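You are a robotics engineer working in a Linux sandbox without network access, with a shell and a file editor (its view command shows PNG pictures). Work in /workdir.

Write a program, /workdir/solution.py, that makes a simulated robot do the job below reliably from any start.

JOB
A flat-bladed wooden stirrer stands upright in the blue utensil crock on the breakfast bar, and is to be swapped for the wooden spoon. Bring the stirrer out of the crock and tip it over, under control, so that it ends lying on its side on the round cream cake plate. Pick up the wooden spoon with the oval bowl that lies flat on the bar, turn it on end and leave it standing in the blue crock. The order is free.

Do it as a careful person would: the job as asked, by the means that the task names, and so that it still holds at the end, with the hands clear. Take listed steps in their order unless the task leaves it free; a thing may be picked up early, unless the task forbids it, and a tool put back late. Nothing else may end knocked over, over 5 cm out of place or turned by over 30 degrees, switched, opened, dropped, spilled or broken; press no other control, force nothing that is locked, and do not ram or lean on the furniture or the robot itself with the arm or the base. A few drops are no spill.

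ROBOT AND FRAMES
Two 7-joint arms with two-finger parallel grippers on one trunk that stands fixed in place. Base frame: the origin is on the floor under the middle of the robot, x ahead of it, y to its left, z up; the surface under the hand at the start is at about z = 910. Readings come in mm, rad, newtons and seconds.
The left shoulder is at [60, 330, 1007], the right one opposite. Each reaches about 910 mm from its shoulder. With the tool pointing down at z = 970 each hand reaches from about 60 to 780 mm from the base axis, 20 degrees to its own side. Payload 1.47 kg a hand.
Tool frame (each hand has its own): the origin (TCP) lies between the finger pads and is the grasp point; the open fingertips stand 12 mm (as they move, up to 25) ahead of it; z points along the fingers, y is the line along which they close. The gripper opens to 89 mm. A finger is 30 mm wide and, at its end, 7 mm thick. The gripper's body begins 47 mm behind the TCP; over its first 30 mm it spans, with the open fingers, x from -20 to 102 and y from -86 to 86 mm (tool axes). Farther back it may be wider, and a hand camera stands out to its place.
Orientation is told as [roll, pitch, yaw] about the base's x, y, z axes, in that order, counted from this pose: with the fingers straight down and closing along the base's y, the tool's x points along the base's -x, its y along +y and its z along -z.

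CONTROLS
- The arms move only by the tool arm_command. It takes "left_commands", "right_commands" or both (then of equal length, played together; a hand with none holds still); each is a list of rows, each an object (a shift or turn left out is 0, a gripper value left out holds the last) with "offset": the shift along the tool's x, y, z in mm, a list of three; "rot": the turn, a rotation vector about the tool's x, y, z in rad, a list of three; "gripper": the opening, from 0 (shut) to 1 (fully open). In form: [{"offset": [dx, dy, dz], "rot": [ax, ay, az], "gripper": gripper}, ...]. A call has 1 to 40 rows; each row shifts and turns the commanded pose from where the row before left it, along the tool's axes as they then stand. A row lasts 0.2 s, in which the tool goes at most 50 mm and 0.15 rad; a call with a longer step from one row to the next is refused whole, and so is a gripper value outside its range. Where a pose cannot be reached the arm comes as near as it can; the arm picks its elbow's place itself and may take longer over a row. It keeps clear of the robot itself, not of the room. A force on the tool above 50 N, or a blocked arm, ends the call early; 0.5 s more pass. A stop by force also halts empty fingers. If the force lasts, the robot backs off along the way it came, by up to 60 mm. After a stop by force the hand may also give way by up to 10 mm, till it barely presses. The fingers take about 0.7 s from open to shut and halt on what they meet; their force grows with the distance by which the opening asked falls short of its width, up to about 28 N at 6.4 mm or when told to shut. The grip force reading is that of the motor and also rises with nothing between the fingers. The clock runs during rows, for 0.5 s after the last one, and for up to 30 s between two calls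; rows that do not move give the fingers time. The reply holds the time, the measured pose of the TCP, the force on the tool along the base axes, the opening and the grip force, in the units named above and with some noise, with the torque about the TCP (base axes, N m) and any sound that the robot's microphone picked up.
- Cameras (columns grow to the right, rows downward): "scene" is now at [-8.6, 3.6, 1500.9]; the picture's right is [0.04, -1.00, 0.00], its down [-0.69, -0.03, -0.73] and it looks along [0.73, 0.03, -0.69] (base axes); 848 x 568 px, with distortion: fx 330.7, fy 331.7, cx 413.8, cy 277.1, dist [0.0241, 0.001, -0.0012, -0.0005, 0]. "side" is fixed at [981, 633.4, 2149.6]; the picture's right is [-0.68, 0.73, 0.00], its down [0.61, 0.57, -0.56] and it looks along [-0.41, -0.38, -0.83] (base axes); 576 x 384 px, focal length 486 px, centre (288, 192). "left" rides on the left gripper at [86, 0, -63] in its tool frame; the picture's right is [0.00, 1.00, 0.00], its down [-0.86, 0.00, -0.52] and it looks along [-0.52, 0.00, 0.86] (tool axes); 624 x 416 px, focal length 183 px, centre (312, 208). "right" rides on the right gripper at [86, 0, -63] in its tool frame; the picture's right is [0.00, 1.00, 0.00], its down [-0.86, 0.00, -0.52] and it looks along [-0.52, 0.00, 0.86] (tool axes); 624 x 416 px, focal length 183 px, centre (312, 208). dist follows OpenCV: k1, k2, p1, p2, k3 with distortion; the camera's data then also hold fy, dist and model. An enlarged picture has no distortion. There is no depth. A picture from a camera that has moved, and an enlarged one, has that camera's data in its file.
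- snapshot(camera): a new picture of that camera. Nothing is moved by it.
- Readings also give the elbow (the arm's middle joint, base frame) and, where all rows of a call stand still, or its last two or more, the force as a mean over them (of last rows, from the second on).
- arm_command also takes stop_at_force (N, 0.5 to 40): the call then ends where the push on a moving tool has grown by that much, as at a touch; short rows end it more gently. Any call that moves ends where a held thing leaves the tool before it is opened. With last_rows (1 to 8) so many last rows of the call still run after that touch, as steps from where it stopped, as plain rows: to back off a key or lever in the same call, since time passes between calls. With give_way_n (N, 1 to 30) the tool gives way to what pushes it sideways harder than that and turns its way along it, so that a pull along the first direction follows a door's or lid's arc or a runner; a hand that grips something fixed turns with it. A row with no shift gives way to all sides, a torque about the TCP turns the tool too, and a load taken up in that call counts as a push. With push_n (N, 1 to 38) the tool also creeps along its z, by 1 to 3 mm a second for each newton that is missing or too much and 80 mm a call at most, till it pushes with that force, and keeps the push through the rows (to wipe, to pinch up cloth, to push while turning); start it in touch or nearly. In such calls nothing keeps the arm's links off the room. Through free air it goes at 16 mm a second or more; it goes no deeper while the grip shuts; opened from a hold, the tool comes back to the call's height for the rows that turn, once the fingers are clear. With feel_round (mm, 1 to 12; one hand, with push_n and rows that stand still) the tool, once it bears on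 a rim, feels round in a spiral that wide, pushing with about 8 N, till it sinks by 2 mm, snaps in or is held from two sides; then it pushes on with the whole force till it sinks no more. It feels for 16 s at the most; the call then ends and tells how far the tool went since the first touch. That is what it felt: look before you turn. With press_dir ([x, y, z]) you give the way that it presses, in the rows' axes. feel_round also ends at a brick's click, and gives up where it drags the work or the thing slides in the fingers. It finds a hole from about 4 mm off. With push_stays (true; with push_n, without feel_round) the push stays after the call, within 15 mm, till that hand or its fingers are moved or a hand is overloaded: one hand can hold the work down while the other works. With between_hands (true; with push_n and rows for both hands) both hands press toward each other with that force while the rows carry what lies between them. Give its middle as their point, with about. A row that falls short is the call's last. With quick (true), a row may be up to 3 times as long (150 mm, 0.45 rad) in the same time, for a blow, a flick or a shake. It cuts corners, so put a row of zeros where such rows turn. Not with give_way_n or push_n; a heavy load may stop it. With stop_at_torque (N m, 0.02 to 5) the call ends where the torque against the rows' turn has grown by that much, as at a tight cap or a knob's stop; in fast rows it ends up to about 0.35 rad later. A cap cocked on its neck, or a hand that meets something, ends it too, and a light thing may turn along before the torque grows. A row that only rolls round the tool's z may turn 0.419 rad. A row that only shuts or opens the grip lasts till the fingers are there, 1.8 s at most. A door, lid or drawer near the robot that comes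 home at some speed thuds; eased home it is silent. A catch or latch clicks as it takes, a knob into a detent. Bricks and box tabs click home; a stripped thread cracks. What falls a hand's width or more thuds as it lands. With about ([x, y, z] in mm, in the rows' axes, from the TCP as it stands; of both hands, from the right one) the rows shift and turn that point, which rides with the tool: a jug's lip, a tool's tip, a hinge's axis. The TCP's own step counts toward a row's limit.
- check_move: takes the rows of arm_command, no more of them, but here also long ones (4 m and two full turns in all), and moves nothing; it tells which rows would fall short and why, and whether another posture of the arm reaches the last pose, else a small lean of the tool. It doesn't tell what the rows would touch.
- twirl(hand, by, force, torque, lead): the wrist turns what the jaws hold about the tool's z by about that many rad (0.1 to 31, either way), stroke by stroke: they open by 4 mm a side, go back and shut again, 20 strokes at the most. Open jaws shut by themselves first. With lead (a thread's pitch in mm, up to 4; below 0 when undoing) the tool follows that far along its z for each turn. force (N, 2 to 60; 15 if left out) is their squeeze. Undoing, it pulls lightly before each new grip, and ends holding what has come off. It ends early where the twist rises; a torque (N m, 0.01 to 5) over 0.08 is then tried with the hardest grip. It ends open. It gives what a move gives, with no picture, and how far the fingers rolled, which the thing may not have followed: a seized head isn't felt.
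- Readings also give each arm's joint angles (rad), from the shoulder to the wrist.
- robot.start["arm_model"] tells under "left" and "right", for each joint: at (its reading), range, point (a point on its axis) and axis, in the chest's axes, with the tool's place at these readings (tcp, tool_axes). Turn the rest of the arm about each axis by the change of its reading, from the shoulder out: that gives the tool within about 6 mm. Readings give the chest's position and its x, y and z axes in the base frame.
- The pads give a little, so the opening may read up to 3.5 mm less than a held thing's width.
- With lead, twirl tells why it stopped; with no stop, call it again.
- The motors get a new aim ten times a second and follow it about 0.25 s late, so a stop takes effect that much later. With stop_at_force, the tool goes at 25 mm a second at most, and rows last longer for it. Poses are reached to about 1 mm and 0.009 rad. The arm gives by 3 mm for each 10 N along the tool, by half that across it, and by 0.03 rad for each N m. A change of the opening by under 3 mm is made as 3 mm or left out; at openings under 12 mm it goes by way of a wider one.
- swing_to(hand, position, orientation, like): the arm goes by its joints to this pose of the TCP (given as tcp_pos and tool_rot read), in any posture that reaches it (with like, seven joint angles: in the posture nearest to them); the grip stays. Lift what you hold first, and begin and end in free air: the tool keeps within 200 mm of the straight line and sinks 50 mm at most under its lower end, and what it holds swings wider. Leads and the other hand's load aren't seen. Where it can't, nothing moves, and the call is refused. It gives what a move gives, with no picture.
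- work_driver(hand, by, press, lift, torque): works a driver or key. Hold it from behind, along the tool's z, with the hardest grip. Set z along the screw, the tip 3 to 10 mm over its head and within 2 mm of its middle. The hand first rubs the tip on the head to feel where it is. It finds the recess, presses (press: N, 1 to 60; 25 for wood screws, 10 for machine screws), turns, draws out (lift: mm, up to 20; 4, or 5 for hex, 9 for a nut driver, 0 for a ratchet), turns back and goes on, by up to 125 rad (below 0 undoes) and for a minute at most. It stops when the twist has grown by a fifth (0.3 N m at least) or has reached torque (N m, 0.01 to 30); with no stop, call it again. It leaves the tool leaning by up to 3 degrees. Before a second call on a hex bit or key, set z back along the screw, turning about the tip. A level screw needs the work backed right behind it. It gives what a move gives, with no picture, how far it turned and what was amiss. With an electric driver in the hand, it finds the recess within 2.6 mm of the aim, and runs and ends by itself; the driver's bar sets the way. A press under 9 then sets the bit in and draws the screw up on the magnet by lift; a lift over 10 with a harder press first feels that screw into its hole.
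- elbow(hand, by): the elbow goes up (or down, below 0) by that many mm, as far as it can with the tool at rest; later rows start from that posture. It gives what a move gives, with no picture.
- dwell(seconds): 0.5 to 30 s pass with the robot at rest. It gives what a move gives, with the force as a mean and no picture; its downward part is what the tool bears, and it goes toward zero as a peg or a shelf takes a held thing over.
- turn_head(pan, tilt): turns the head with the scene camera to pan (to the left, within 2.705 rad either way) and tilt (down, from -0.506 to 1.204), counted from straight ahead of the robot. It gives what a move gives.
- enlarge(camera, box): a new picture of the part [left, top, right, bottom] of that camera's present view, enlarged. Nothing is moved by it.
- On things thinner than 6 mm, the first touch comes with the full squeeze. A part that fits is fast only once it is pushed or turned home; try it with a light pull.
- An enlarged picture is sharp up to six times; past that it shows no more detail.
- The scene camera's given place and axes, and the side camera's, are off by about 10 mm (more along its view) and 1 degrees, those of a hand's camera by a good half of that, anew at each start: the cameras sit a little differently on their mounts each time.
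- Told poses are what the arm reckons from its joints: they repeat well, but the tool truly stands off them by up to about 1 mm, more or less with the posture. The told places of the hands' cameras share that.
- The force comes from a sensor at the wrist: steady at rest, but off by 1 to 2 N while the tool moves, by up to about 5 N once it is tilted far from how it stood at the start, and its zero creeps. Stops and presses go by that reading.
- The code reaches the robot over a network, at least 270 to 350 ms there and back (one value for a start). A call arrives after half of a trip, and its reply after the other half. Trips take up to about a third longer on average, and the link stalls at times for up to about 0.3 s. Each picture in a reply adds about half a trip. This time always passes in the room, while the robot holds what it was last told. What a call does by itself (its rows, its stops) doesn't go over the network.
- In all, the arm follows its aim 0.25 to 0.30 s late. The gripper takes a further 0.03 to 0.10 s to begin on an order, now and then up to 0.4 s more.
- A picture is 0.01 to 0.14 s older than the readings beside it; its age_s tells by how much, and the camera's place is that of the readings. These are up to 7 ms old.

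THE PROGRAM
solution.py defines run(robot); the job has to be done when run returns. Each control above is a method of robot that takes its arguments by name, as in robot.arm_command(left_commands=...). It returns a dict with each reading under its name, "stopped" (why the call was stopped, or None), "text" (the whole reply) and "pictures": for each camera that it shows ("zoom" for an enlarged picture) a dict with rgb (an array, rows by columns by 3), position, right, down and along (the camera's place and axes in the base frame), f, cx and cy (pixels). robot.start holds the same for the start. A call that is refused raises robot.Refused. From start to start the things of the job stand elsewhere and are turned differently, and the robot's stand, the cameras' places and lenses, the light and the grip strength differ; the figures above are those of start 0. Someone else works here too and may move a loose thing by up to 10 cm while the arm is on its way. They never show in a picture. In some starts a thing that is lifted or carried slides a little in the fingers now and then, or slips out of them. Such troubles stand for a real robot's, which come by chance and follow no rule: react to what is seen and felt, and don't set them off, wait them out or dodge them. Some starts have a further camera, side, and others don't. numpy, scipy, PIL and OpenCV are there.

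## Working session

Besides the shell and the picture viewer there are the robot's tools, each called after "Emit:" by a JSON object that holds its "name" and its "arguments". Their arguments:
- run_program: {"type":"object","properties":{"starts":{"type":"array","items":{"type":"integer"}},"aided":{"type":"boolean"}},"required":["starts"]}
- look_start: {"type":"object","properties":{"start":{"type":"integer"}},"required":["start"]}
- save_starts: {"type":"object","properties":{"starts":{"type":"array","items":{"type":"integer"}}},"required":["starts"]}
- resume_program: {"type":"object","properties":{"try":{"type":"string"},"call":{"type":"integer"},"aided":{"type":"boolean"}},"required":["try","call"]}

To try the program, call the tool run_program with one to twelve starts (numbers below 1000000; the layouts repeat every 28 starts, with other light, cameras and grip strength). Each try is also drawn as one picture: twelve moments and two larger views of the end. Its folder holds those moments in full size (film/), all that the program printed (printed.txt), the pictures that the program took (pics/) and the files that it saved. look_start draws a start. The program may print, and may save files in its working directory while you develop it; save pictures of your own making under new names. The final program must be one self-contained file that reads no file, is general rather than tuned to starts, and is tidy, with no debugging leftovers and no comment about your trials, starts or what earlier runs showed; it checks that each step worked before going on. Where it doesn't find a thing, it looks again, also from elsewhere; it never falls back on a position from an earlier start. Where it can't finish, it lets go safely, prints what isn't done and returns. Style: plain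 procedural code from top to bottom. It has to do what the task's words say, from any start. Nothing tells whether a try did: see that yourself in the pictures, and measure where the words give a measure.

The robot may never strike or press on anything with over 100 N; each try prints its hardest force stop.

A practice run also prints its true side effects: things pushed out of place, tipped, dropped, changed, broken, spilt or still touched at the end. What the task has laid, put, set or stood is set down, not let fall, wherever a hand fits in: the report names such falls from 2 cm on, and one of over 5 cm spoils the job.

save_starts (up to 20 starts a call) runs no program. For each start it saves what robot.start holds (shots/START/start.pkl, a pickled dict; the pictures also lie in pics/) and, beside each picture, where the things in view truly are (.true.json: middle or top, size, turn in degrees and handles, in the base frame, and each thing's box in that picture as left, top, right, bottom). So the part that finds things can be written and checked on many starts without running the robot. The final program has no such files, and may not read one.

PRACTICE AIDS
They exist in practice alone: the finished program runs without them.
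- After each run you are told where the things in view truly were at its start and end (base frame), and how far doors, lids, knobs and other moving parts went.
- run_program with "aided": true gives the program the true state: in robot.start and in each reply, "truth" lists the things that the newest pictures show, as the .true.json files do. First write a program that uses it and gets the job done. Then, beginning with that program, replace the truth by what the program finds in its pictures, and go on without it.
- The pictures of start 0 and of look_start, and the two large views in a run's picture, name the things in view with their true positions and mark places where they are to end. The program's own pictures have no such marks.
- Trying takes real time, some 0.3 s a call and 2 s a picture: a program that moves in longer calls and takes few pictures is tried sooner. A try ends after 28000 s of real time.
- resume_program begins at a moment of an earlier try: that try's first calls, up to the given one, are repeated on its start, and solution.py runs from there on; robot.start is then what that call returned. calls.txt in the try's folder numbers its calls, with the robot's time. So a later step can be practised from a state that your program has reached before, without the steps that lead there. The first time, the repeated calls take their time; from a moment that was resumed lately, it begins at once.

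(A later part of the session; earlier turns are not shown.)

```bash
cd /workdir && cat src/c_motion.py src/d_find.py
```

```text
# ---------------------------------------------------------------- the arms and what is in their way

def read_arm(start, hand):
    model, chest, axes = start['arm_model'][hand], np.array(start['chest position']), np.array(start['chest axes'])
    axis, tool_axes = unit(np.array(model['axis']) @ axes), np.array(model['tool_axes']) @ axes
    return dict(at=np.array(model['at']), range=np.array(model['range']), axis=axis,
                point=np.array(model['point']) @ axes + chest, skew=np.cross(np.eye(3), axis[:, None]),
                tool=pose(np.array(model['tcp']) @ axes + chest, tool_axes[0], tool_axes[2]))


def forward(arm, q):
    """Tool poses, joint places and joint axes for rows of joint angles."""
    angle = (q - arm['at'])[..., None, None]
    m, points, axes = np.tile(np.eye(4), (len(q), 1, 1)), [], []
    for i, (point, skew) in enumerate(zip(arm['point'], arm['skew'])):
        points.append(m[:, :3, :3] @ point + m[:, :3, 3])
        axes.append(m[:, :3, :3] @ arm['axis'][i])
        m[:, :3, :3] = m[:, :3, :3] @ (np.eye(3) + np.sin(angle[:, i]) * skew + (1 - np.cos(angle[:, i])) * (skew @ skew))
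        m[:, :3, 3] = points[-1] - m[:, :3, :3] @ point
    return m @ arm['tool'], np.stack(points, 1), np.stack(axes, 1)


def inverse(arm, goals, q, rounds):
    """Joint angles for the goals, by the least change from q, and whether they get there."""
    for _ in range(rounds):
        tool, points, axes = forward(arm, q)
        turn = Rotation.from_matrix(goals[:, :3, :3] @ np.swapaxes(tool[:, :3, :3], 1, 2)).as_rotvec()
        error = np.c_[(goals - tool)[:, :3, 3] / 300, turn]
        effect = np.concatenate([np.cross(axes, tool[:, None, :3, 3] - points) / 300, axes], 2)
        step = (effect @ np.linalg.solve(np.swapaxes(effect, 1, 2) @ effect + 1e-3 * np.eye(6), error[..., None]))[..., 0]
        step *= np.minimum(1, 0.4 / (abs(step).max(1, keepdims=True) + 1e-9))
        q = np.clip(q + step, arm['range'][:, 0] + 0.15, arm['range'][:, 1] - 0.15)
    return q, norm(error) < 0.005


def fingertip(opening):
    """How far the fingertips stand ahead of the TCP."""
    return np.sqrt(55 ** 2 - (35.5 - (FULL_OPENING - opening) / 2) ** 2) - 30


def utensil_balls(place):
    balls = np.array([[s, 0, 0, 9] for s in range(5, 230, 22)] + [[s, y, 0, 13] for s in (250, 270, 288) for y in (-17, 0, 17)])
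    return apply(place, balls[:, :3]), balls[:, 3]


def body_balls(w, hand, q, opening):
    """Balls that cover the arm, the gripper's body and the fingers: middles and radii of each group."""
    tool, points, axes = forward(w['arm'][hand], q)
    sign = 1 if hand == 'right' else -1
    shoulder, elbow, wrist = points[:, 1], points[:, 3], points[:, 4]
    upper, fore, across, hinge = points[:, 2] - shoulder, sign * axes[:, 4], sign * axes[:, 3], sign * axes[:, 5]
    bend = wrist - 342 * fore
    arm = [(shoulder + 0.35 * upper + sign * 80 * axes[:, 1], 45), (shoulder + 0.45 * upper, 55), (shoulder + 0.75 * upper, 55),
           (elbow + 60 * across, 48), (elbow, 55), (elbow - 85 * across, 50), (bend + 85 * fore - 85 * across, 50),
           (bend + 90 * fore, 48), (bend + 150 * fore, 48), (bend + 210 * fore, 48), (bend + 275 * fore - 40 * hinge, 45),
           (wrist - 70 * hinge, 45), (wrist, 55), (points[:, 6] - 97 * tool[:, :3, 2], 50), (points[:, 6] - 45 * tool[:, :3, 2], 45)]
    half, tip = opening / 2, fingertip(opening)
    body = np.array([[0, 0, -150, 48], [70, 0, -105, 15]] + [
        b for s in (-1, 1) for b in ([0, s * 22, -88, 40], [-42, s * 15, -93, 22], [-42, s * 15, -120, 22],
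                                     [97, s * 8, -68, 22], [0, s * (half + 24), -55, 18], [0, s * (half + 10), tip - 45, 17])])
    fingers = np.array([[x, s * (half + 4), tip - z, 9] for s in (-1, 1) for x in (-7, 7) for z in (8, 24)])
    return ((np.stack([p for p, _ in arm], 1), np.array([r + 12 for _, r in arm])),
            (apply(tool, body[:, :3]), body[:, 3]), (apply(tool, fingers[:, :3]), fingers[:, 3])), tool


def gap_to_balls(balls, others):
    (a, ra), (b, rb) = balls, others
    square = (a * a).sum(-1)[..., None] + (b * b).sum(-1)[..., None, :] - 2 * a @ np.swapaxes(b, -1, -2)
    return (np.sqrt(np.maximum(square, 0)) - ra[:, None] - rb).min((-1, -2))


def gap_to_corner(balls, a, b):
    """Gap between balls and the solid where both of these distances are negative."""
    return (np.hypot(np.maximum(a, 0), np.maximum(b, 0)) + np.minimum(np.maximum(a, b), 0) - balls[1]).min(-1)


def gap_to_drum(balls, middle, radius, top):
    return gap_to_corner(balls, norm(balls[0][..., :2] - middle) - radius, balls[0][..., 2] - top)


def clearance(w, hand, q, opening, working=False):
    """Least gap to the surroundings in each posture. While working, the contacts that the work needs don't count."""
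    (arm, body, fingers), tool = body_balls(w, hand, q, opening)
    load = [utensil_balls(tool @ held_pose(w['grip']))] if w['holder'] == hand else []
    beside = body_balls(w, other_than(hand), joints(w, other_than(hand))[None], FULL_OPENING)[0]
    head = np.array([[-30, 0, z] for z in range(950, 1450, 70)] + [[-40, 0, 1500]]), np.array([60] * 8 + [120])
    front, end = w['corner']
    gaps = [gap_to_balls(part, (arm[0][:, :9], arm[1][:9])) for part in [body, fingers] + load]
    for part in [arm, body, fingers] + load:
        x, y, z = np.moveaxis(part[0], -1, 0)
        gaps += [gap_to_balls(part, (thing[0], thing[1] + 25)) for thing in (*beside[:2], head)]
        gaps += [(y - (end - CURTAIN_GAP) - part[1]).min(-1), gap_to_corner(part, y - end, front + PILLAR_BACK - x),
                 gap_to_drum(part, *w['clutter'])]
        if w['crock'] is None:
            continue
        if not working or part is arm or part is body:
            gaps += [(z - BAR_Z - part[1]).min(-1), gap_to_drum(part, w['plate'], PLATE_RADIUS, PLATE_TOP)]
        if not working or part is arm or part is body or part is fingers:
            gaps.append(gap_to_drum(part, w['crock'], CROCK_RADIUS, CROCK_TOP))
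        if w['standing'] is not None and not (working and w['at_crock']):
            gaps.append(gap_to_balls(part, utensil_balls(w['standing'])) - 10)
    return np.min(gaps, 0)


def crowding(gap):
    return 3 * np.maximum(0, 1 - gap / 35) ** 2 + FORBIDDEN * (gap < 2)


def awkwardness(arm, q):
    room = np.minimum(q - arm['range'][:, 0], arm['range'][:, 1] - q)
    strain = np.c_[np.maximum(0, 0.5 - room), np.maximum(0, 1.0 - q[:, 3]), np.maximum(0, q[:, 5] - 2.2)]
    return 10 * (strain ** 2).sum(1) + (q ** 2) @ [0.1, 0.2, 0.15, 0, 0.08, 0, 0.02]


# ---------------------------------------------------------------- moving

def other_than(hand):
    return 'left' if hand == 'right' else 'right'


def joints(w, hand):
    return np.array(w['now'][hand + '_joint angles'])


def tool_pose(w, hand):
    axes = Rotation.from_euler('xyz', w['now'][hand + '_tool_rot']).as_matrix() @ TOOL_DOWN
    return pose(np.array(w['now'][hand + '_tcp_pos']), axes[:, 0], axes[:, 2])


def opening_of(w, hand):
    return w['now'][hand + '_opening']


def command(w, hand, control, may_touch=False, /, **arguments):
    """Run one moving control and check how it went. Tells whether it ended on a touch."""
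    w['bias'].pop(hand, None)
    try:
        reply = control(**arguments)
    except w['robot'].Refused as refusal:
        raise Declined(f'the {hand} arm declined a move: {refusal}')
    w['now'].update(reply)
    if w['holder'] == hand and opening_of(w, hand) < 4:
        w['holder'] = None
        raise Setback(f'the {w["kind"]} slipped out of the {hand} hand')
    if reply['stopped'] and not (may_touch and 'as much as was asked' in reply['stopped']):
        raise Setback(reply['stopped'])
    return bool(reply['stopped'])


def play(w, hand, rows, **arguments):
    return command(w, hand, w['robot'].arm_command, 'stop_at_force' in arguments, **{hand + '_commands': rows}, **arguments)


def set_opening(w, hand, opening):
    play(w, hand, [dict(gripper=opening / FULL_OPENING)])


def glide(w, hand, goal, step=20.0, **arguments):
    """Move the tool along a straight line. Tells whether it ended on a touch."""
    here = tool_pose(w, hand)
    turn = Rotation.from_matrix(here[:3, :3].T @ goal[:3, :3]).as_rotvec()
    count = int(np.clip(np.ceil(max(norm((goal - here)[:3, 3]) / step, norm(turn) / 0.08)), 1, 40))
    rows = [dict(offset=((goal - here)[:3, 3] @ between(here, goal, i / count)[:3, :3] / count).tolist(),
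                 rot=(turn / count).tolist()) for i in range(count)]
    touched = play(w, hand, rows, **arguments)
    if not touched and norm((goal - tool_pose(w, hand))[:3, 3]) > 8:
        raise Setback(f'the {hand} hand fell short of its goal')
    return touched


def find_route(w, hand, goal):
    """Postures that lead to the goal through free air, with a load kept over the bar; None if there are none."""
    here, opening, share = joints(w, hand), opening_of(w, hand), np.linspace(0, 3, 37)
    blend = np.maximum(0, 1 - abs(share[:, None] - np.arange(4)))
    straight = np.linspace(here, goal, 4)
    end_gaps = clearance(w, hand, straight[[0, 3]], opening)
    allowance = np.maximum(0, np.maximum(30 - end_gaps[0] - 70 * share, 30 - end_gaps[1] - 70 * (3 - share)))

    def knots(detours):
        return straight + np.pad(detours.reshape(-1, 2, 7), [(0, 0), (1, 1), (0, 0)])

    def risk(detours):
        q = (blend @ knots(detours)).reshape(-1, 7)
        gap = clearance(w, hand, q, opening).reshape(len(detours), -1) + allowance
        place = forward(w['arm'][hand], q)[0][:, :3, 3].reshape(len(detours), -1, 3)
        overhang = np.maximum(0, w['corner'][0] + 70 - place[..., 0]).max(1) * (w['holder'] == hand)
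        beyond = (abs(q - w['arm'][hand]['range'].mean(1)) > np.ptp(w['arm'][hand]['range'], axis=1) / 2 - 0.12)
        cost = crowding(gap.min(1) - 10) + crowding(gap - 10).mean(1) + overhang / 40
        return cost + FORBIDDEN * beyond.reshape(len(detours), -1, 7)[:, 4:-4].any((1, 2)), norm(np.diff(place, axis=1)).sum(1)

    def score(detours):
        cost, length = risk(detours)
        return -cost - length / 500 - 0.3 * norm(detours)

    best = np.zeros((1, 14))
    if risk(best)[0][0] > 0.3:
        guesses = RANDOM.normal(0, 1, (200, 14)) * RANDOM.uniform(0.05, 0.6, (200, 1))
        guesses[:, 7:] += guesses[:, :7] * 0.7
        best = evolve(score, np.r_[best, guesses], 14, 40)[0][:1]
    if risk(best)[0][0] >= FORBIDDEN:
        return None
    corners, route = (knots(best)[0] if best.any() else straight[[0, 3]]), []
    for a, b in zip(corners, corners[1:]):
        route += list(np.linspace(a, b, int((abs(b - a) / SWING_STEP).max()) + 2)[1:])
    return route


def swing(w, hand, q):
    """Go to a nearby posture by the joints; if the arm declines, lead the tool along the same way, feeling ahead."""
    way = forward(w['arm'][hand], np.linspace(joints(w, hand), q, 4)[1:])[0]
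    with warnings.catch_warnings():
        warnings.simplefilter('ignore')
        angles = Rotation.from_matrix(way[-1, :3, :3] @ TOOL_DOWN).as_euler('xyz')
    try:
        command(w, hand, w['robot'].swing_to, hand=hand, position=way[-1, :3, 3].tolist(),
                orientation=angles.tolist(), like=q.tolist())
    except Declined:
        if any(glide(w, hand, goal, stop_at_force=8) for goal in way):
            raise Setback(f'the {hand} hand met something on its way')


def rank_postures(w, hand, stages, price):
    """Options and starting postures from which all stages can be reached in straight moves, best first."""
    arm, here, opening = w['arm'][hand], joints(w, hand), opening_of(w, hand)
    odds = np.exp(-0.6 * (price - price.min()))
    option = RANDOM.choice(len(price), min(2000, 120 * len(price)), p=odds / odds.sum())
    seeds = scatter([0.2, -0.1, 0, 1.6, 0, 0.7, 0], [0.9, 0.6, 1.1, 0.4, 1.6, 1.3, 2.4], len(option))
    seeds[::4] = here
    for rounds in (22, 12, 12):
        q, reached = inverse(arm, stages[0, option], seeds, rounds)
        cost = price[option] + 0.2 * norm(q - here) + crowding(clearance(w, hand, q, opening) - 8) + FORBIDDEN * ~reached
        walk, worst, gap = q, awkwardness(arm, q), np.full(len(q), np.inf)
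        for a, b in zip(stages[:, option], stages[1:, option]):
            for share in (1 / 3, 2 / 3, 1):
                before, (walk, reached) = walk, inverse(arm, between(a, b, share), walk, 5)
                cost += FORBIDDEN * ~reached + 5 * np.maximum(0, abs(walk - before).max(1) - 0.35)
                worst = np.maximum(worst, awkwardness(arm, walk))
                gap = np.minimum(gap, clearance(w, hand, walk, opening, working=True))
        cost += worst + crowding(gap + np.clip(gap, 0, 20))
        order = np.argsort(cost)[:50]
        ranking = [(option[i], q[i]) for i in order if cost[i] < FORBIDDEN]
        option, seeds = np.tile(option[order], 8), np.tile(q[order], (8, 1))
        seeds[len(order):] += RANDOM.normal(0, 0.25, seeds[len(order):].shape)
    return ranking


def travel(w, hand, stages, price):
    """Go to the first stage of the best option; stages holds a pose for each stage and option. Returns the option."""
    for option, q in rank_postures(w, hand, stages, price)[::12]:
        route = find_route(w, hand, q)
        if route is not None:
            for posture in route:
                swing(w, hand, posture)
            return option
    raise NoWay(f'no clear way was found for the {hand} arm')


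# ---------------------------------------------------------------- finding the things

def look(w, camera, box=None):
    """A picture, or an enlarged part of one, with what is known of the camera's error put right."""
    if box is None:
        picture = dict(w['robot'].snapshot(camera=camera)['pictures'][camera])
    else:
        picture = dict(w['robot'].enlarge(camera=camera, box=box)['pictures']['zoom'])
    picture['position'] = picture['position'] + w['bias'].get(camera, 0)
    if camera in w['mount']:
        picture['position'] += tool_pose(w, camera)[:3, :3] @ w['mount'][camera]
    grey = bar_grey(picture)
    usual = w['grey'].setdefault(camera, grey)
    return add_colours(picture, usual * np.clip(grey.mean() / usual.mean(), 0.6, 1.2))


def look_closer(w, camera, picture, point, reach):
    """An enlarged picture of what lies within reach of a point, from the camera that took this picture."""
    middle, size = project(picture, point), np.array(picture['rgb'].shape[1::-1])
    half = max(20, reach * picture['f'] / ((point - picture['position']) @ picture['along']))
    return look(w, camera, np.r_[np.clip(middle - half, 0, size - 20), np.clip(middle + half, 20, size)].astype(int).tolist())


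def in_tool_frame(picture, tool):
    axes = {name: picture[name] @ tool[:3, :3] for name in ('right', 'down', 'along')}
    return dict(picture, position=(picture['position'] - tool[:3, 3]) @ tool[:3, :3], **axes)


def find_mount(w, hand):
    """How far a hand's camera sits off its told place, from where it sees the open fingers."""
    pictures = [w['first'][hand], in_tool_frame(look(w, hand), tool_pose(w, hand))]
    error, quality = fit(pictures, 'dark', finger_outline, scatter([0, 0, 0], [22, 18, 22], 3000))
    return error if quality > 0.15 else np.zeros(3)


def find_crock(pictures, near, span):
    place, quality = fit(pictures, 'blue', crock_outline, scatter(near, [span, span], 300 + 4 * span))
    if quality < 0.12:
        raise Setback('the crock was not found')
    return place


def find_plate(pictures, near, span):
    rows = scatter([*near, PLATE_RADIUS], [span, span, 7], 500 + 8 * span)
    row, quality = fit(pictures, 'cream', disc_outline(PLATE_TOP - 1), rows)
    if quality < 0.15:
        raise Setback('the plate was not found')
    return row[:2]


def find_tray(w, pictures):
    """The tray of cruets has to be kept clear of, and it marks the end of the bar."""
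    rows = scatter([750, -250, TRAY_RADIUS], [250, 250, 4], 6000)
    row, quality = fit(pictures, 'dark', disc_outline(TRAY_RIM), rows)
    if quality < 0.16:
        raise Setback('the tray of cruets was not found')
    w.update(tray=row[:2], corner=row[:2] - TRAY_FROM_CORNER, clutter=(row[:2], TRAY_RADIUS + 5, TRAY_TOP))


def find_standing(w, pictures):
    """The pose of the utensil that may stand in the crock, or None."""
    if w['in_crock'] is None:
        return None
    rows = scatter([0, 50, 0, 0, 90], [200, 8, 46, 26, 110], 5000)
    if w['stance'] is not None:
        rows = np.r_[rows, scatter(w['stance'], [8, 2, 6, 6, 12], 300)]
    outline = utensil_outline(w['in_crock'], lambda stances: standing_pose(w['crock'], stances), 155)
    stance, quality = fit(pictures, 'wood', outline, rows, (4.0, 2.0, 1.0), 25)
    if quality < 0.27:
        return None
    w['stance'] = stance
    return standing_pose(w['crock'], stance)


def refit_lying(picture, kind, row, span):
    return fit([picture], 'wood', utensil_outline(kind, lying_pose), scatter(row, span, 2000), (5.0, 2.0, 1.0), 22)


def blot_out(picture, middles, radii):
    """Wipe these balls from a picture's wood map."""
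    for middle, radius in zip(middles, radii):
        size = (radius + 10) * picture['f'] / max(100, (middle - picture['position']) @ picture['along'])
        cv2.circle(picture['wood'], np.clip(project(picture, middle), -999, 9999).astype(int).tolist(), int(size), 0, -1)


def search_bar(w, picture):
    """The best guess at a utensil that lies anywhere on the bar, as a row for lying_pose, and its quality."""
    heads = scatter([*(w['corner'] + [310, 620]), BAR_Z + 14], [360, 670, 10], 200000)
    wood = sample(cv2.GaussianBlur(picture['wood'], (0, 0), 2), project(picture, heads.reshape(400, -1, 3)))
    odds = (np.nan_to_num(wood).ravel() ** 4 + 1e-5) * np.where((heads[:, :2] > w['corner']).all(1), 1, 0.05)
    heads, facing = heads[RANDOM.choice(len(heads), 12000, p=odds / odds.sum())], RANDOM.uniform(-200, 200, 12000)
    rows = np.c_[heads - 110 * heading(facing), facing, 0 * facing]
    return fit([picture], 'wood', utensil_outline('spoon', lying_pose), rows[(rows[:, :2] > w['corner']).all(1)])


def judge_lying(w, camera, picture, row):
    """From an enlarged picture: how much more this is like the spoon than the stirrer, and its row; None if neither."""
    close = look_closer(w, camera, picture, row[:3], 230)
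    fits = {kind: refit_lying(close, kind, row, [35, 35, 25, 8, 3]) for kind in SHAPE}
    row, quality = max(fits.values(), key=lambda found: found[1])
    if quality < 0.35:
        return None
    sight = row[:3] - picture['position']
    height = PLATE_TOP + 4 if norm(row[:2] - w['plate']) < PLATE_RADIUS else BAR_Z + 6
    row = np.r_[row[:3] + sight * (height - row[2]) / sight[2], row[3], 0]
    likeness = {kind: fits[kind][1] + 0.12 * (norm(row[:2] - w['lay_at'].get(kind, np.inf)) < 120) for kind in SHAPE}
    return likeness['spoon'] - likeness['stirrer'] + 0.04, row


def find_lying(w, camera, picture):
    """The utensils that lie in view, by kind, as rows for lying_pose."""
    picture, found = dict(picture, wood=picture['wood'].copy()), []
    kinds = [kind for kind in SHAPE if w['standing'] is None or kind != w['in_crock']]
    blot_out(picture, xyz(*w['tray'], [BAR_Z + 40, BAR_Z + 80]), [95, 95])
    if w['standing'] is not None:
        blot_out(picture, *utensil_balls(w['standing']))
    for _ in range(len(kinds) + 1):
        row, quality = search_bar(w, picture)
        blot_out(picture, *utensil_balls(lying_pose(row)))
        verdict = judge_lying(w, camera, picture, row) if quality > 0.2 else None
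        if verdict is not None:
            found.append(verdict)
        if len(found) == len(kinds):
            break
    found.sort(key=lambda verdict: verdict[0])
    if len(found) < len(kinds):
        kinds = ['spoon' if likeness > 0 else 'stirrer' for likeness, _ in found]
    lying = {kind: row for kind, (_, row) in zip(kinds, found)}
    w['lay_at'].update({kind: row[:2] for kind, row in lying.items()})
    return lying


def survey(w, camera):
    """With both hands parked, find the crock, the plate and what stands in the crock. Returns what lies about."""
    w['bias'] = {}
    pictures = {name: look(w, name) for name in ('scene', 'left', 'right')}
    rough = find_crock([pictures['scene']], [600, 50], 500)
    crock = find_crock([pictures['left'], pictures['right']], rough, 80)
    for name, picture in pictures.items():
        place, quality = fit([picture], 'blue', crock_outline, scatter(crock, [80, 80], 600))
        if quality > 0.15:
            w['bias'][name] = np.r_[crock - place, 0]
            picture['position'] = picture['position'] + w['bias'][name]
    plate = find_plate([pictures['right']], find_plate([pictures['scene']], [550, -150], 450), 50)
    if w['tray'] is None:
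        find_tray(w, [pictures['scene'], pictures['right']])
    w.update(crock=crock, plate=plate)
    close = look_closer(w, 'scene', pictures['scene'], xyz(*crock, CROCK_TOP + 50), 260)
    w['standing'] = find_standing(w, [close, pictures['left'], pictures['right']])
    return find_lying(w, camera, pictures[camera])


def measure_load(w, hand, span=(45, 2.5, 0, 25, 40)):
    """See from its head how the utensil sits in the fingers. One view tells its pitch or its depth, but not both."""
    picture = in_tool_frame(look(w, hand), tool_pose(w, hand))
    rows = scatter(w['grip'] * [1, 0, 1, 1, 1], span, 4000)
    rows = np.r_[rows, scatter(w['grip'], np.minimum(span, 3), 200)]
    row, quality = fit([picture], 'wood', utensil_outline(w['kind'], held_pose, 215), rows, (8.0, 3.0, 1.2), 25)
    if quality > 0.3:
        w['grip'] = row
```

```bash
cd /workdir && cat src/e_task.py src/z_debug.py
```

```text
# ---------------------------------------------------------------- the steps of the job

def park(w, hand, view):
    """Bring a hand high up to its own side, its camera looking over the bar. Each view is from another place."""
    side = 1 if hand == 'left' else -1
    x, y, facing, dip = [(400, 330, 25, 40), (450, 230, 30, 50), (370, 280, 10, 36)][view % 3]
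    goal = pose(xyz(x, side * y + 40, PARK_Z), heading(-side * facing, 90 - dip), heading(-side * (facing + 15), -dip))
    if abs(goal - tool_pose(w, hand)).max() > 3:
        travel(w, hand, goal[None, None], np.zeros(1))


def line_up(w, hand, options, look_again):
    """Go to the first and second stage of the best option, looking again at each.

    Starts over if the looks show that things are no longer where they were. Returns the option's stages.
    """
    for _ in range(5):
        stages, price = options()
        option = travel(w, hand, stages, price)
        planned = stages[:, option]
        for stage in (0, 1):
            look_again()
            fresh, fresh_price = options()
            if norm((fresh[:, option] - planned)[1:, :3, 3]).max() > 22 or fresh_price[option] > price[option] + 0.8:
                break
            planned = fresh[:, option]
            if stage == 1:
                return planned
            w['exit'] = (hand, planned[0])
            if glide(w, hand, planned[1], stop_at_force=7):
                raise Setback(f'the {hand} hand met something on its way in')
        back_off(w)
    raise Setback('things kept moving')


def back_off(w):
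    """Leave the work the way the hand came; an empty hand opens and draws straight back."""
    if w['exit'] is not None:
        (hand, goal), w['exit'] = w['exit'], None
        if w['holder'] != hand:
            set_opening(w, hand, max(opening_of(w, hand), 40))
            goal = tool_pose(w, hand) @ shift(z=-80)
        glide(w, hand, goal)


def close_on(w, hand, kind, place):
    """Shut the fingers on the handle of the utensil that has this pose, and note how it sits in them."""
    held = np.linalg.inv(tool_pose(w, hand)) @ place
    along, twist = -held[0, 3] / held[0, 0], (azimuth_of(held[1:3, 1]) + 90) % 180 - 90
    grip = np.array([along, 0, held[2, 3] + along * held[2, 0], -np.degrees(np.arcsin(held[2, 0])), twist])
    set_opening(w, hand, 20)
    play(w, hand, [dict(gripper=0), dict(gripper=0)])
    if not 6 < opening_of(w, hand) < 18:
        raise Setback(f'the fingers missed the handle of the {kind}')
    w.update(holder=hand, kind=kind, grip=grip)
    w['set_down'].discard(kind)
    w['lay_at'].pop(kind, None)
    if 'spoon' not in w['set_down']:
        w['in_crock'] = kind
    measure_load(w, hand, (14, 2.5, 12, 0, 40))


def lift(w, hand, goal):
    w['exit'] = (hand, goal)
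    glide(w, hand, goal, step=11)
    w['exit'] = None


def let_go(w, hand):
    """Open the fingers little by little, so that the utensil settles, and draw back."""
    w['holder'] = None
    for opening in (15, 20, 27, 38):
        set_opening(w, hand, opening)
    glide(w, hand, tool_pose(w, hand) @ shift(z=-85), step=10)
    w['exit'] = None


def over_crock(w, facing, lean):
    """Poses of a utensil with its foot just over the crock, leaning back towards the hand."""
    return pose(xyz(*w['crock'], CROCK_TOP + 40), heading(facing + 180, 90 - lean), heading(facing))


def take_standing(w, hand):
    """Grip the handle of what stands in the crock, just under its head and from the side, and lift it out."""
    kind, shoulder = w['in_crock'], w['arm'][hand]['point'][1, :2]
    facing, tilt, lean = grid(azimuth_of(w['crock'] - shoulder) + np.arange(-110, 111, 10), [0, 8, 16], [0, 22])
    along = (GRIP_STANDING if kind == 'stirrer' else GRIP_LYING) + 50 * (1 - w['standing'][2, 0])
    from_utensil = np.linalg.inv(held_pose(np.stack(np.broadcast_arrays(along, 0, 12, tilt, 0), -1)))

    def options():
        grasp = pose(w['standing'][:3, 3], w['standing'][:3, 0], heading(facing)) @ from_utensil
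        twist = (azimuth_of(w['standing'][:3, 2]) - facing + 90) % 180 - 90
        camera_gap = heading(tilt) @ [62, -115, 0] - 29 * abs(np.sin(np.radians(twist)))
        price = 0.9 * (twist / 45) ** 2 + tilt / 60 + lean / 60 + np.maximum(0, 18 - camera_gap) / 4
        lifted = over_crock(w, facing, lean) @ from_utensil
        return np.array([grasp @ shift(z=-135), grasp @ shift(z=-50), grasp, lifted]), price

    def look_again():
        pictures = [look(w, camera) for camera in (hand, 'scene', other_than(hand))]
        with suppress(Setback):
            w['crock'] = find_crock(pictures, w['crock'], 120)
        standing = find_standing(w, pictures[:1] + pictures)
        if standing is None:
            raise Setback(f'the {kind} was not seen in the crock')
        w['standing'] = standing

    w['at_crock'] = True
    set_opening(w, hand, 60)
    stages = line_up(w, hand, options, look_again)
    if glide(w, hand, stages[2], stop_at_force=5):
        raise Setback('the hand met something at the crock')
    close_on(w, hand, kind, w['standing'])
    w['standing'] = None
    lift(w, hand, stages[3])


def take_lying(w, hand, kind, row):
    """Grip a lying utensil's handle from above, with the camera on the side of its head, and lift it."""
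    along, tilt, lean = grid(GRIP_LYING - np.array([0, 15, 80]), [-10, -5, 0, 5, 10], [-16, -8, 0, 8, 16])
    from_utensil = roll(180) @ np.linalg.inv(held_pose(np.stack(np.broadcast_arrays(along, 0, 19, tilt, lean), -1)))
    row = row.copy()

    def options():
        grasp = lying_pose(row) @ from_utensil
        price = (tilt / 6) ** 2 + (lean / 10) ** 2 + np.sqrt(GRIP_LYING - along) / 2
        return np.array([grasp @ shift(z=-120), grasp @ shift(z=-40), grasp, shift(z=70) @ grasp]), price

    def look_again():
        picture = look(w, hand)
        fits = [refit_lying(picture, kind, row, span) for span in ([25, 25, 8, 6, 3], [120, 120, 25, 45, 12])]
        row[:], quality = fits[int(fits[1][1] > fits[0][1] + 0.03)]
        if quality < 0.3:
            raise Setback(f'the {kind} was not seen under the hand')

    w['at_crock'] = False
    set_opening(w, hand, 44)
    stages = line_up(w, hand, options, look_again)
    on_bar = row[2] < BAR_Z + 14 and norm(stages[2, :2, 3] - w['plate']) > PLATE_RADIUS + 20
    if glide(w, hand, stages[2] @ shift(z=-10), stop_at_force=5):
        raise Setback(f'the hand met something over the {kind}')
    if glide(w, hand, stages[2] @ shift(z=14 if on_bar else 7), step=1.5, stop_at_force=4):
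        glide(w, hand, shift(z=2.2) @ tool_pose(w, hand))
    if on_bar:
        row[2], row[4] = BAR_Z + 8, 1
    close_on(w, hand, kind, lying_pose(row))
    lift(w, hand, stages[3])


def lay_down(w, hand, on_plate):
    """Tip the utensil in the hand over and lay it level across the plate, or else on a free part of the bar."""
    spots = ([0], [0]) if on_plate else (w['corner'][0] + [170, 290], np.arange(-150, 500, 100))
    x, y, facing, slope = grid(*spots, np.arange(0, 360, 10), [0, -4, 4])

    def options():
        middle = xyz(*w['plate'], PLATE_TOP) if on_plate else xyz(x, y, BAR_Z)
        room = np.minimum(norm(middle[..., :2] - w['crock']) - 220, norm(middle[..., :2] - w['plate']) - 290)
        price = abs(slope) / 2 + (0 if on_plate else 10.0 * (room < 0) + abs(y) / 200)
        twist = w['grip'][4] - np.clip(w['grip'][4], -22, 22)
        rise = slope + np.degrees((28 * abs(np.sin(np.radians(twist))) - 3) / 260)
        middle = middle + (HANDLE_RADIUS + 130 * np.radians(abs(rise[:, None]))) * UP
        laid = pose(middle, heading(facing, rise), -UP) @ roll(twist) @ shift(-LENGTH / 2)
        laid = laid @ np.linalg.inv(held_pose(w['grip']))
        return np.array([shift(z=120) @ laid, shift(z=35) @ laid, laid, laid @ shift(z=-85)]), price

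    def look_again():
        measure_load(w, hand)
        if on_plate:
            w['plate'] = find_plate([look(w, hand)], w['plate'], 120)

    w['at_crock'] = False
    measure_load(w, hand)
    stages = line_up(w, hand, options, look_again)
    if not glide(w, hand, shift(z=12) @ stages[2], stop_at_force=2.5):
        glide(w, hand, shift(z=-12) @ stages[2], step=1.2, stop_at_force=2.5)
    if tool_pose(w, hand)[2, 3] > stages[2, 2, 3] + 22:
        raise Setback(f'the {w["kind"]} met something on its way down')
    w['lay_at'][w['kind']] = (stages[2] @ held_pose(w['grip']) @ shift(LENGTH / 2))[:2, 3]
    if on_plate:
        w['set_down'].add('stirrer')
    if 'spoon' not in w['set_down']:
        w['in_crock'] = None
    let_go(w, hand)


def stand_in_crock(w, hand):
    """Turn the spoon on end and lower it until it stands on the crock's floor, leaning towards the hand and the rim."""
    shoulder = w['arm'][hand]['point'][1, :2]
    facing, way, lean = grid(azimuth_of(w['crock'] - shoulder) + np.arange(-110, 111, 10), [0, -20, 20], [0, 22])
    stances = np.stack(np.broadcast_arrays(facing + 180 + way, 48, 30, 0, 180 - way), -1)

    def options():
        from_utensil = np.linalg.inv(held_pose(w['grip'] * [1, 1, 1, 1, 0]))
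        seated, over = standing_pose(w['crock'], stances) @ from_utensil, over_crock(w, facing, lean) @ from_utensil
        poised = shift(z=20) @ seated
        price = lean / 60 + abs(way) / 20
        return np.array([over, between(over, poised, 0.09), poised, seated, seated @ shift(z=-85)]), price

    def look_again():
        measure_load(w, hand)
        w['crock'] = find_crock([look(w, camera) for camera in w['bias']], w['crock'], 120)

    w['at_crock'] = True
    measure_load(w, hand)
    stages = line_up(w, hand, options, look_again)
    if not glide(w, hand, stages[2], stop_at_force=6):
        glide(w, hand, shift(z=-25) @ stages[3], step=1.2, stop_at_force=3.5)
    if tool_pose(w, hand)[2, 3] > stages[3, 2, 3] + 30:
        raise Setback('the spoon met something on its way into the crock')
    aimed_at, w['crock'] = w['crock'], find_crock([look(w, camera) for camera in w['bias']], w['crock'], 120)
    if norm(w['crock'] - aimed_at) > 25:
        raise Setback('the crock is no longer round the spoon')
    w['set_down'].add('spoon')
    w['standing'] = stages[3] @ held_pose(w['grip'])
    let_go(w, hand)


def take(w, kind, lying):
    """Pick a utensil up from wherever it is, with the hand that suits best or else with the other one."""
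    for hand in (w['hand_for'][kind], other_than(w['hand_for'][kind])):
        try:
            return take_lying(w, hand, kind, lying[kind]) if kind in lying else take_standing(w, hand)
        except NoWay as trouble:
            print('Setback:', trouble)
            back_off(w)
            park(w, hand, 0)
    raise Setback(f'neither hand gets at the {kind}')


def put(w):
    """Bring the utensil in the hand to its place; if there is no way there, lay it down for a new grip."""
    try:
        if w['kind'] == 'stirrer':
            lay_down(w, w['holder'], on_plate=True)
        else:
            stand_in_crock(w, w['holder'])
    except NoWay as trouble:
        print('Setback:', trouble)
        if w['kind'] == 'spoon':
            w['hand_for']['spoon'] = other_than(w['holder'])
        back_off(w)
        lay_down(w, w['holder'], on_plate=False)


def look_round(w, view):
    """Park both hands and see what is left to do. Returns the utensils that lie about."""
    for hand in sorted(w['arm'], key=lambda name: tool_pose(w, name)[2, 3]):
        park(w, hand, view)
        if opening_of(w, hand) < FULL_OPENING - 3:
            set_opening(w, hand, FULL_OPENING)
        if hand not in w['mount']:
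            w['mount'][hand] = find_mount(w, hand)
    w['robot'].turn_head(pan=[0.0, 0.25, -0.25][view % 3], tilt=0.8)
    lying = survey(w, ['scene', 'left', 'scene', 'right'][view % 4])
    w['undone'] = []
    if not ('stirrer' in w['set_down'] and 'stirrer' in lying and norm(lying['stirrer'][:2] - w['plate']) < 55):
        w['undone'].append('stirrer')
    if not (w['in_crock'] == 'spoon' and w['standing'] is not None):
        w['undone'].append('spoon')
    return lying


def next_step(w, view):
    """Look at how things stand and do what is due next. Returns True once nothing is left to do."""
    if w['holder'] is None:
        lying = look_round(w, view)
        in_view = list(lying) + [w['in_crock']] * (w['standing'] is not None)
        if w['undone']:
            kind = w['undone'][0]
            if kind not in in_view and view > 4 and w['standing'] is None:
                kind = w['undone'][-1]
            if kind not in in_view:
                raise Setback(f'the {kind} was not found')
        elif w['may_redo'] and ('spoon' not in w['set_down'] or w['standing'][2, 0] < np.cos(np.radians(24))):
            kind, w['may_redo'] = 'spoon', False
        else:
            return True
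        take(w, kind, lying)
        w['undone'] = w['undone'] or [kind]
    put(w)
    return False


def give_up(w):
    """Lay down what is still in a hand, get the hands clear and tell what is not done."""
    for _ in range(3):
        try:
            back_off(w)
            if w['holder'] is not None:
                lay_down(w, w['holder'], on_plate=False)
            for hand in w['arm']:
                park(w, hand, 0)
            break
        except Setback as trouble:
            print('Setback:', trouble)
    aims = dict(stirrer='lie on the plate', spoon='stand in the crock')
    for kind in w['undone']:
        print(f'Not done: the {kind} was not seen to {aims[kind]}.')


def run(robot):
    start = robot.start
    w = dict(robot=robot, now=dict(start), arm={hand: read_arm(start, hand) for hand in ('left', 'right')},
             first={}, grey={}, mount={}, bias={}, holder=None, kind=None, exit=None, at_crock=False,
             crock=None, tray=None, standing=None, stance=None, in_crock='stirrer', lay_at={},
             hand_for=dict(stirrer='right', spoon='left'), set_down=set(), undone=['stirrer', 'spoon'], may_redo=True)
    # Until the bar has been seen, the arms keep above everything that may stand on it.
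    w.update(corner=np.array([270.0, -430.0]), clutter=(np.array([1250.0, 0.0]), 1000.0, PARK_Z - 60))
    for hand in w['arm']:
        picture = dict(start['pictures'][hand])
        w['first'][hand] = in_tool_frame(add_colours(picture, bar_grey(picture)), tool_pose(w, hand))
    setbacks = 0
    for _ in range(16):
        try:
            back_off(w)
            for hand in w['arm']:
                if hand not in w['mount']:
                    glide(w, hand, shift(z=max(0.0, PARK_Z - tool_pose(w, hand)[2, 3])) @ tool_pose(w, hand))
            if next_step(w, setbacks):
                print('Done: the stirrer lies on the plate and the spoon stands in the crock.')
                return
        except Setback as trouble:
            print('Setback:', trouble)
            setbacks += 1
    give_up(w)


import pickle as _pk, time as _tm
_run = run
def _wrap(name):
    f = globals()[name]
    def g(*a, **k):
        t = _tm.process_time()
        if name in ('take_standing','take_lying','lay_down','stand_in_crock','look_round'): print('>>', name, a[1:], k, a[0]['now']['time'])
        r = f(*a, **k)
        dt = round(_tm.process_time() - t, 1)
        if name == 'fit':
            print('   fit', a[1], a[2].__qualname__.split('.')[0], [p.get('id') for p in a[0]], np.round(r[0], 1), round(float(r[1]), 2), dt)
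            _LOG.append(('fit', [p.get('id') for p in a[0]], a[1], a[2].__qualname__.split('.')[0], r))
        if name == 'look':
            r['id'] = len(_PICS); w = a[0]
            _PICS.append(dict({x: r[x] for x in r if x not in ('wood','blue','cream','dark','light')}, camera=a[1], zoom=len(a) > 2, now={x: y for x, y in w['now'].items() if x != 'pictures'}, state={x: w.get(x) for x in ('crock','plate','corner','standing','grip','kind','holder','clutter','in_crock','tray','stance')}, truth=list(_TRUTH.values())))
            _PICS[-1]['position'] = r['position'].copy()
        if name == 'glide': print('   glide', a[1], np.round(tool_pose(a[0], a[1])[:3, 3], 1), 'goal', np.round(a[2][:3, 3], 1), r, a[0]['now'][a[1] + '_force'], a[0]['now'][a[1] + '_opening'], 't', a[0]['now']['time'])
        if name == 'travel': print('   travel', a[1], r, 'price', round(a[3][r], 2), np.round(joints(a[0], a[1]), 2), 'tcp', np.round(a[2][0, r, :3, 3]), 'z', np.round(a[2][0, r, :3, 2], 2), dt, 't', a[0]['now']['time'])
        if name == 'find_route': print('   route', None if r is None else len(r), dt)
        if name == 'find_lying': print('   lying', r)
        if name == 'close_on': print('   gripped', a[0]['grip'])
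        return r
    globals()[name] = g
_LOG, _PICS, _TRUTH = [], [], {}
for _n in 'fit look glide travel find_route find_lying take_standing take_lying lay_down stand_in_crock look_round close_on'.split(): _wrap(_n)
class _Robot:
    def __init__(s, r): s.r = r; s.start = r.start; s.Refused = r.Refused; s.n = 0
    def __getattr__(s, n):
        def f(**k):
            out = getattr(s.r, n)(**k); s.n += 1
            for t in out.get('truth') or []:
                old = _TRUTH.get(t['name']); _TRUTH[t['name']] = t
                if 'centre' in t and (old is None or 'centre' not in old or norm(np.subtract(old['centre'], t['centre'])) > 1.5): print('      TRUE', s.n, t['name'], t['centre'], t.get('yaw'), t.get('tilt'), t.get('foot_top_z'))
            if out.get('stopped') or 'sound' in out['text'].lower() or 'thud' in out['text']: print('   NOTE', s.n, out.get('stopped'), [l for l in out['text'].split('\n') if 'sound' in l.lower() or 'thud' in l])
            return out
        return f
def run(robot):
    np.set_printoptions(suppress=True, precision=2, linewidth=200)
    try: _run(_Robot(robot))
    finally:
        _pk.dump((_LOG, _PICS), open('log.pkl', 'wb'))
        print('-' * 3000)
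```

Emit:
{"name": "run_program", "arguments": {"starts": [14,16,21,0,2,5,9,23,24,25,26,27], "aided": true}}

```text
start 14: the program ran to its end; ended at 210 s after 115 calls; force stops 0; side effects: none; picture: runs/015_start14/film.png
truly, at the start (base frame, mm): wooden spatula middle [770.0, 7.0, 1068.0], turned 58.0 degrees; cake plate middle [497.0, -312.0, 919.0], turned 92.0 degrees; wooden spoon middle [518.0, 358.0, 918.0], turned -11.0 degrees
truly, at the end (base frame, mm): wooden spatula middle [500.0, -314.0, 933.0], turned -60.0 degrees; cake plate middle [497.0, -312.0, 919.0], turned 92.0 degrees; wooden spoon middle [699.0, -3.0, 1067.0], turned 154.0 degrees; honey pot middle [697.0, -264.0, 975.0], turned 180.0 degrees
truly, parts that move: frother button slides from 0 (shut) to 2 (open) mm: -0 at the start, -0 to -0 on the way, -0 at the end
-------------------------------------------------------------------------------------------------------------------------------------------------------------------------------------------------------------------------------------------------------------------------------------------------------------------------------------------------------------------------------------------------------------------------------------------------------------------------------------------------------------------------------------------------------------------------------------------------------------------------------------------------------------------------------------------------------------------------------------------------------------------------------------------------------------------------------------------------------------------------------------------------------------------------------------------------------------------------------------------------------------------------------------------------------------------------------------------------------------------------------------------------------------------------------------------------------------------------------------------------------------------------------------------------------------------------------------------------------------------------------------------------------------------------------------------------------------------------------------------------------------------------------------------------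--------------------------------------------------------------------------------------------------------------------------------------------------------------------------------------------------------------------------------------------------------------------------------------------------------------------------------------------------------------------------------------------------------------------------------------------------------------------------------------------------------------------------------------------------------------------------------------------------------------------------------------------------------------------------------------------------------------------------------------------------------------------------------------------------------------------------------------------------------------------------------------------------------------------------------------------------------------------------------------------------------------------------------------------------

start 16: the program ran to its end; ended at 184 s after 111 calls; force stops 0; side effects: none; picture: runs/015_start16/film.png
truly, at the start (base frame, mm): wooden spatula middle [752.0, 128.0, 1068.0], turned -52.0 degrees; cake plate middle [465.0, -345.0, 919.0], turned 180.0 degrees; wooden spoon middle [485.0, 304.0, 918.0], turned 162.0 degrees; pot of utensils top [727.0, 169.0, 920.0], turned 82.0 degrees
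truly, at the end (base frame, mm): wooden spatula middle [464.0, -345.0, 933.0], turned -80.0 degrees; cake plate middle [465.0, -345.0, 919.0], turned 180.0 degrees; wooden spoon middle [683.0, 191.0, 1068.0], turned 156.0 degrees; pot of utensils top [727.0, 169.0, 920.0], turned 82.0 degrees; honey pot middle [647.0, -264.0, 975.0], turned 180.0 degrees
------------------------------------------------------------------------------------------------------------------------------------------------------------------------------------------------------------------------------------------------------------------------------------------------------------------------------------------------------------------------------------------------------------------------------------------------------------------------------------------------------------------------------------------------------------------------------------------------------------------------------------------------------------------------------------------------------------------------------------------------------------------------------------------------------------------------------------------------------------------------------------------------------------------------------------------------------------------------------------------------------------------------------------------------------------------------------------------------------------------------------------------------------------------------------------------------------------------------------------------------------------------------------------------------------------------------------------------------------------------------------------------------------------------------------------------------------------------------------------------------------------------------------------------------------------------------------------------------------------------------------------------------------------------------------------------------------------------------------------------------------------------------------------------------------------------------------------------------------------------------------------------------------------------------------------------------------------------------------------------------------------------------------------------------------------------------------------------------------------------------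---------------------------------------------------------------------------------------------------------------------------------------------------------------------------------------------------------------------------------------------------------------------------------------------------------------------------------------------------------------------------------------------------------------------------------------------------------------------------

start 21: the program ran to its end; ended at 182 s after 107 calls; force stops 0; side effects: none; picture: runs/015_start21/film.png
truly, at the start (base frame, mm): wooden spatula middle [698.0, 67.0, 1068.0], turned -177.0 degrees; cake plate middle [427.0, -273.0, 919.0], turned 94.0 degrees; wooden spoon middle [558.0, 322.0, 918.0], turned 60.0 degrees; honey pot middle [647.0, -314.0, 975.0], turned 180.0 degrees; oil cruet middle [716.0, -228.0, 985.0], turned 180.0 degrees; pepper grinder middle [725.0, -291.0, 979.0], turned 180.0 degrees
truly, at the end (base frame, mm): wooden spatula middle [430.0, -271.0, 933.0], turned 50.0 degrees; cake plate middle [427.0, -273.0, 919.0], turned 94.0 degrees; wooden spoon middle [708.0, 36.0, 1060.0], turned -160.0 degrees; honey pot middle [647.0, -314.0, 975.0], turned 180.0 degrees
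------------------------------------------------------------------------------------------------------------------------------------------------------------------------------------------------------------------------------------------------------------------------------------------------------------------------------------------------------------------------------------------------------------------------------------------------------------------------------------------------------------------------------------------------------------------------------------------------------------------------------------------------------------------------------------------------------------------------------------------------------------------------------------------------------------------------------------------------------------------------------------------------------------------------------------------------------------------------------------------------------------------------------------------------------------------------------------------------------------------------------------------------------------------------------------------------------------------------------------------------------------------------------------------------------------------------------------------------------------------------------------------------------------------------------------------------------------------------------------------------------------------------------------------------------------------------------------------------------------------------------------------------------------------------------------------------------------------------------------------------------------------------------------------------------------------------------------------------------------------------------------------------------------------------------------------------------------------------------------------------------------------------------------------------------------------------------------------------------------------------------------------------------------------------------------------------------------------------------------------------------------------------------------------------------------------------------------------------------------------------------------------------------------------------------------------------------------------------------------------------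---------------------------------------------------------------------------------------------------

start 0: the program ran to its end; ended at 438 s after 261 calls; force stops 0; side effects: none; picture: runs/015_start0/film.png
truly, at the start (base frame, mm): wooden spatula middle [513.0, 110.0, 1068.0], turned -132.0 degrees; cake plate middle [427.0, -283.0, 919.0], turned -3.0 degrees; wooden spoon middle [520.0, 379.0, 918.0], turned -162.0 degrees; utensil crock middle [548.0, 142.0, 990.0], turned 2.0 degrees; honey pot middle [647.0, -264.0, 975.0], turned 180.0 degrees; oil cruet middle [716.0, -178.0, 985.0], turned 180.0 degrees; pepper grinder middle [725.0, -241.0, 979.0], turned 180.0 degrees
truly, at the end (base frame, mm): wooden spatula middle [432.0, -277.0, 932.0], turned 49.0 degrees; cake plate middle [427.0, -283.0, 919.0], turned -2.0 degrees; wooden spoon middle [543.0, 189.0, 1069.0], turned 99.0 degrees; honey pot middle [647.0, -264.0, 975.0], turned 180.0 degrees; utensil crock middle [548.0, 142.0, 990.0], turned 3.0 degrees
---------------------------------------------------------------------------------------------------------------------------------------------------------------------------------------------------------------------------------------------------------------------------------------------------------------------------------------------------------------------------------------------------------------------------------------------------------------------------------------------------------------------------------------------------------------------------------------------------------------------------------------------------------------------------------------------------------------------------------------------------------------------------------------------------------------------------------------------------------------------------------------------------------------------------------------------------------------------------------------------------------------------------------------------------------------------------------------------------------------------------------------------------------------------------------------------------------------------------------------------------------------------------------------------------------------------------------------------------------------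------------------------------------------------------------------------------------------------------------------------------------------------------------------------------------------------------------------------------------------------------------------------------------------------------------------------------------------------------------------------------------------------------------------------------------------------------------------------------------------------------------------------------------------------------------------------------------------------------------------------------------------------------------------------------------------------------------------------------------------------------------------------------------------------------------------------------------------------------------------------------------------------------------------------------------------------------------------------------------------------------------------------------------------------------------------------------------------------------------------------------------------------------------------------------------------------------------------------------------

start 2: the program ran to its end; ended at 180 s after 105 calls; force stops 0; side effects: none; picture: runs/015_start2/film.png
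truly, at the start (base frame, mm): wooden spatula middle [518.0, 161.0, 1068.0], turned 141.0 degrees; cake plate middle [465.0, -345.0, 919.0], turned 180.0 degrees; wooden spoon middle [507.0, 328.0, 918.0], turned -149.0 degrees; utensil crock middle [551.0, 127.0, 990.0], turned -85.0 degrees
truly, at the end (base frame, mm): wooden spatula middle [467.0, -343.0, 933.0], turned 70.0 degrees; cake plate middle [465.0, -345.0, 919.0], turned 180.0 degrees; wooden spoon middle [546.0, 177.0, 1068.0], turned 97.0 degrees; honey pot middle [647.0, -264.0, 975.0], turned 180.0 degrees; utensil crock middle [551.0, 127.0, 990.0], turned -85.0 degrees
truly, parts that move: frother button slides from 0 (shut) to 2 (open) mm: -0 at the start, -0 to -0 on the way, -0 at the end
---------------------------------------------------------------------------------------------------------------------------------------------------------------------------------------------------------------------------------------------------------------------------------------------------------------------------------------------------------------------------------------------------------------------------------------------------------------------------------------------------------------------------------------------------------------------------------------------------------------------------------------------------------------------------------------------------------------------------------------------------------------------------------------------------------------------------------------------------------------------------------------------------------------------------------------------------------------------------------------------------------------------------------------------------------------------------------------------------------------------------------------------------------------------------------------------------------------------------------------------------------------------------------------------------------------------------------------------------------------------------------------------------------------------------------------------------------------------------------------------------------------------------------------------------------------------------------------------------------------------------------------------------------------------------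------------------------------------------------------------------------------------------------------------------------------------------------------------------------------------------------------------------------------------------------------------------------------------------------------------------------------------------------------------------------------------------------------------------------------------------------------------------------------------------------------------------------------------------------------------------------------------------------------------------------------------------------------------------------------------------------------------------------------------------------------------------------------------------------------------------------------------------------------------------------------------------------------------------------

start 5: the program ran to its end; ended at 170 s after 101 calls; force stops 0; side effects: none; picture: runs/015_start5/film.png
truly, at the start (base frame, mm): wooden spatula middle [547.0, 28.0, 1068.0], turned -93.0 degrees; cake plate middle [444.0, -330.0, 919.0], turned 87.0 degrees; wooden spoon middle [476.0, 451.0, 918.0], turned -118.0 degrees; utensil crock middle [555.0, 75.0, 990.0], turned 41.0 degrees
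truly, at the end (base frame, mm): wooden spatula middle [445.0, -325.0, 933.0], turned 61.0 degrees; cake plate middle [444.0, -330.0, 919.0], turned 87.0 degrees; wooden spoon middle [553.0, 124.0, 1069.0], turned 93.0 degrees; honey pot middle [647.0, -264.0, 975.0], turned 180.0 degrees
truly, parts that move: frother button slides from 0 (shut) to 2 (open) mm: -0 at the start, -0 to -0 on the way, -0 at the end
-----------------------------------------------------------------------------------------------------------------------------------------------------------------------------------------------------------------------------------------------------------------------------------------------------------------------------------------------------------------------------------------------------------------------------------------------------------------------------------------------------------------------------------------------------------------------------------------------------------------------------------------------------------------------------------------------------------------------------------------------------------------------------------------------------------------------------------------------------------------------------------------------------------------------------------------------------------------------------------------------------------------------------------------------------------------------------------------------------------------------------------------------------------------------------------------------------------------------------------------------------------------------------------------------------------------------------------------------------------------------------------------------------------------------------------------------------------------------------------------------------------------------------------------------------------------------------------------------------------------------------------------------------------------------------------------------------------------------------------------------------------------------------------------------------------------------------------------------------------------------------------------------------------------------------------------------------------------------------------------------------------------------------------------------------------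----------------------------------------------------------------------------------------------------------------------------------------------------------------------------------------------------------------------------------------------------------------------------------------------------------------------------------------------------------------------------------------------------------------------------------------------------------------------------------------------------------------------------------------

start 9: the program ran to its end; ended at 210 s after 127 calls; force stops 0; side effects: none; picture: runs/015_start9/film.png
truly, at the start (base frame, mm): wooden spatula middle [324.0, -39.0, 1068.0], turned -168.0 degrees; cake plate middle [415.0, -395.0, 919.0], turned -180.0 degrees; wooden spoon middle [474.0, 192.0, 918.0], turned -157.0 degrees; utensil crock middle [372.0, -34.0, 990.0], turned -34.0 degrees; honey pot middle [597.0, -313.0, 975.0], turned 180.0 degrees
truly, at the end (base frame, mm): wooden spatula middle [416.0, -392.0, 933.0], turned 70.0 degrees; cake plate middle [415.0, -395.0, 919.0], turned -180.0 degrees; wooden spoon middle [397.0, 8.0, 1069.0], turned 60.0 degrees; utensil crock middle [372.0, -34.0, 990.0], turned -34.0 degrees; honey pot middle [597.0, -313.0, 975.0], turned 180.0 degrees; oil cruet middle [666.0, -227.0, 985.0], turned -180.0 degrees; pepper grinder middle [675.0, -291.0, 979.0], turned -180.0 degrees; salt grinder middle [756.0, -271.0, 979.0], turned -180.0 degrees
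truly, parts that move: frother button slides from 0 (shut) to 2 (open) mm: -0 at the start, -0 to -0 on the way, -0 at the end
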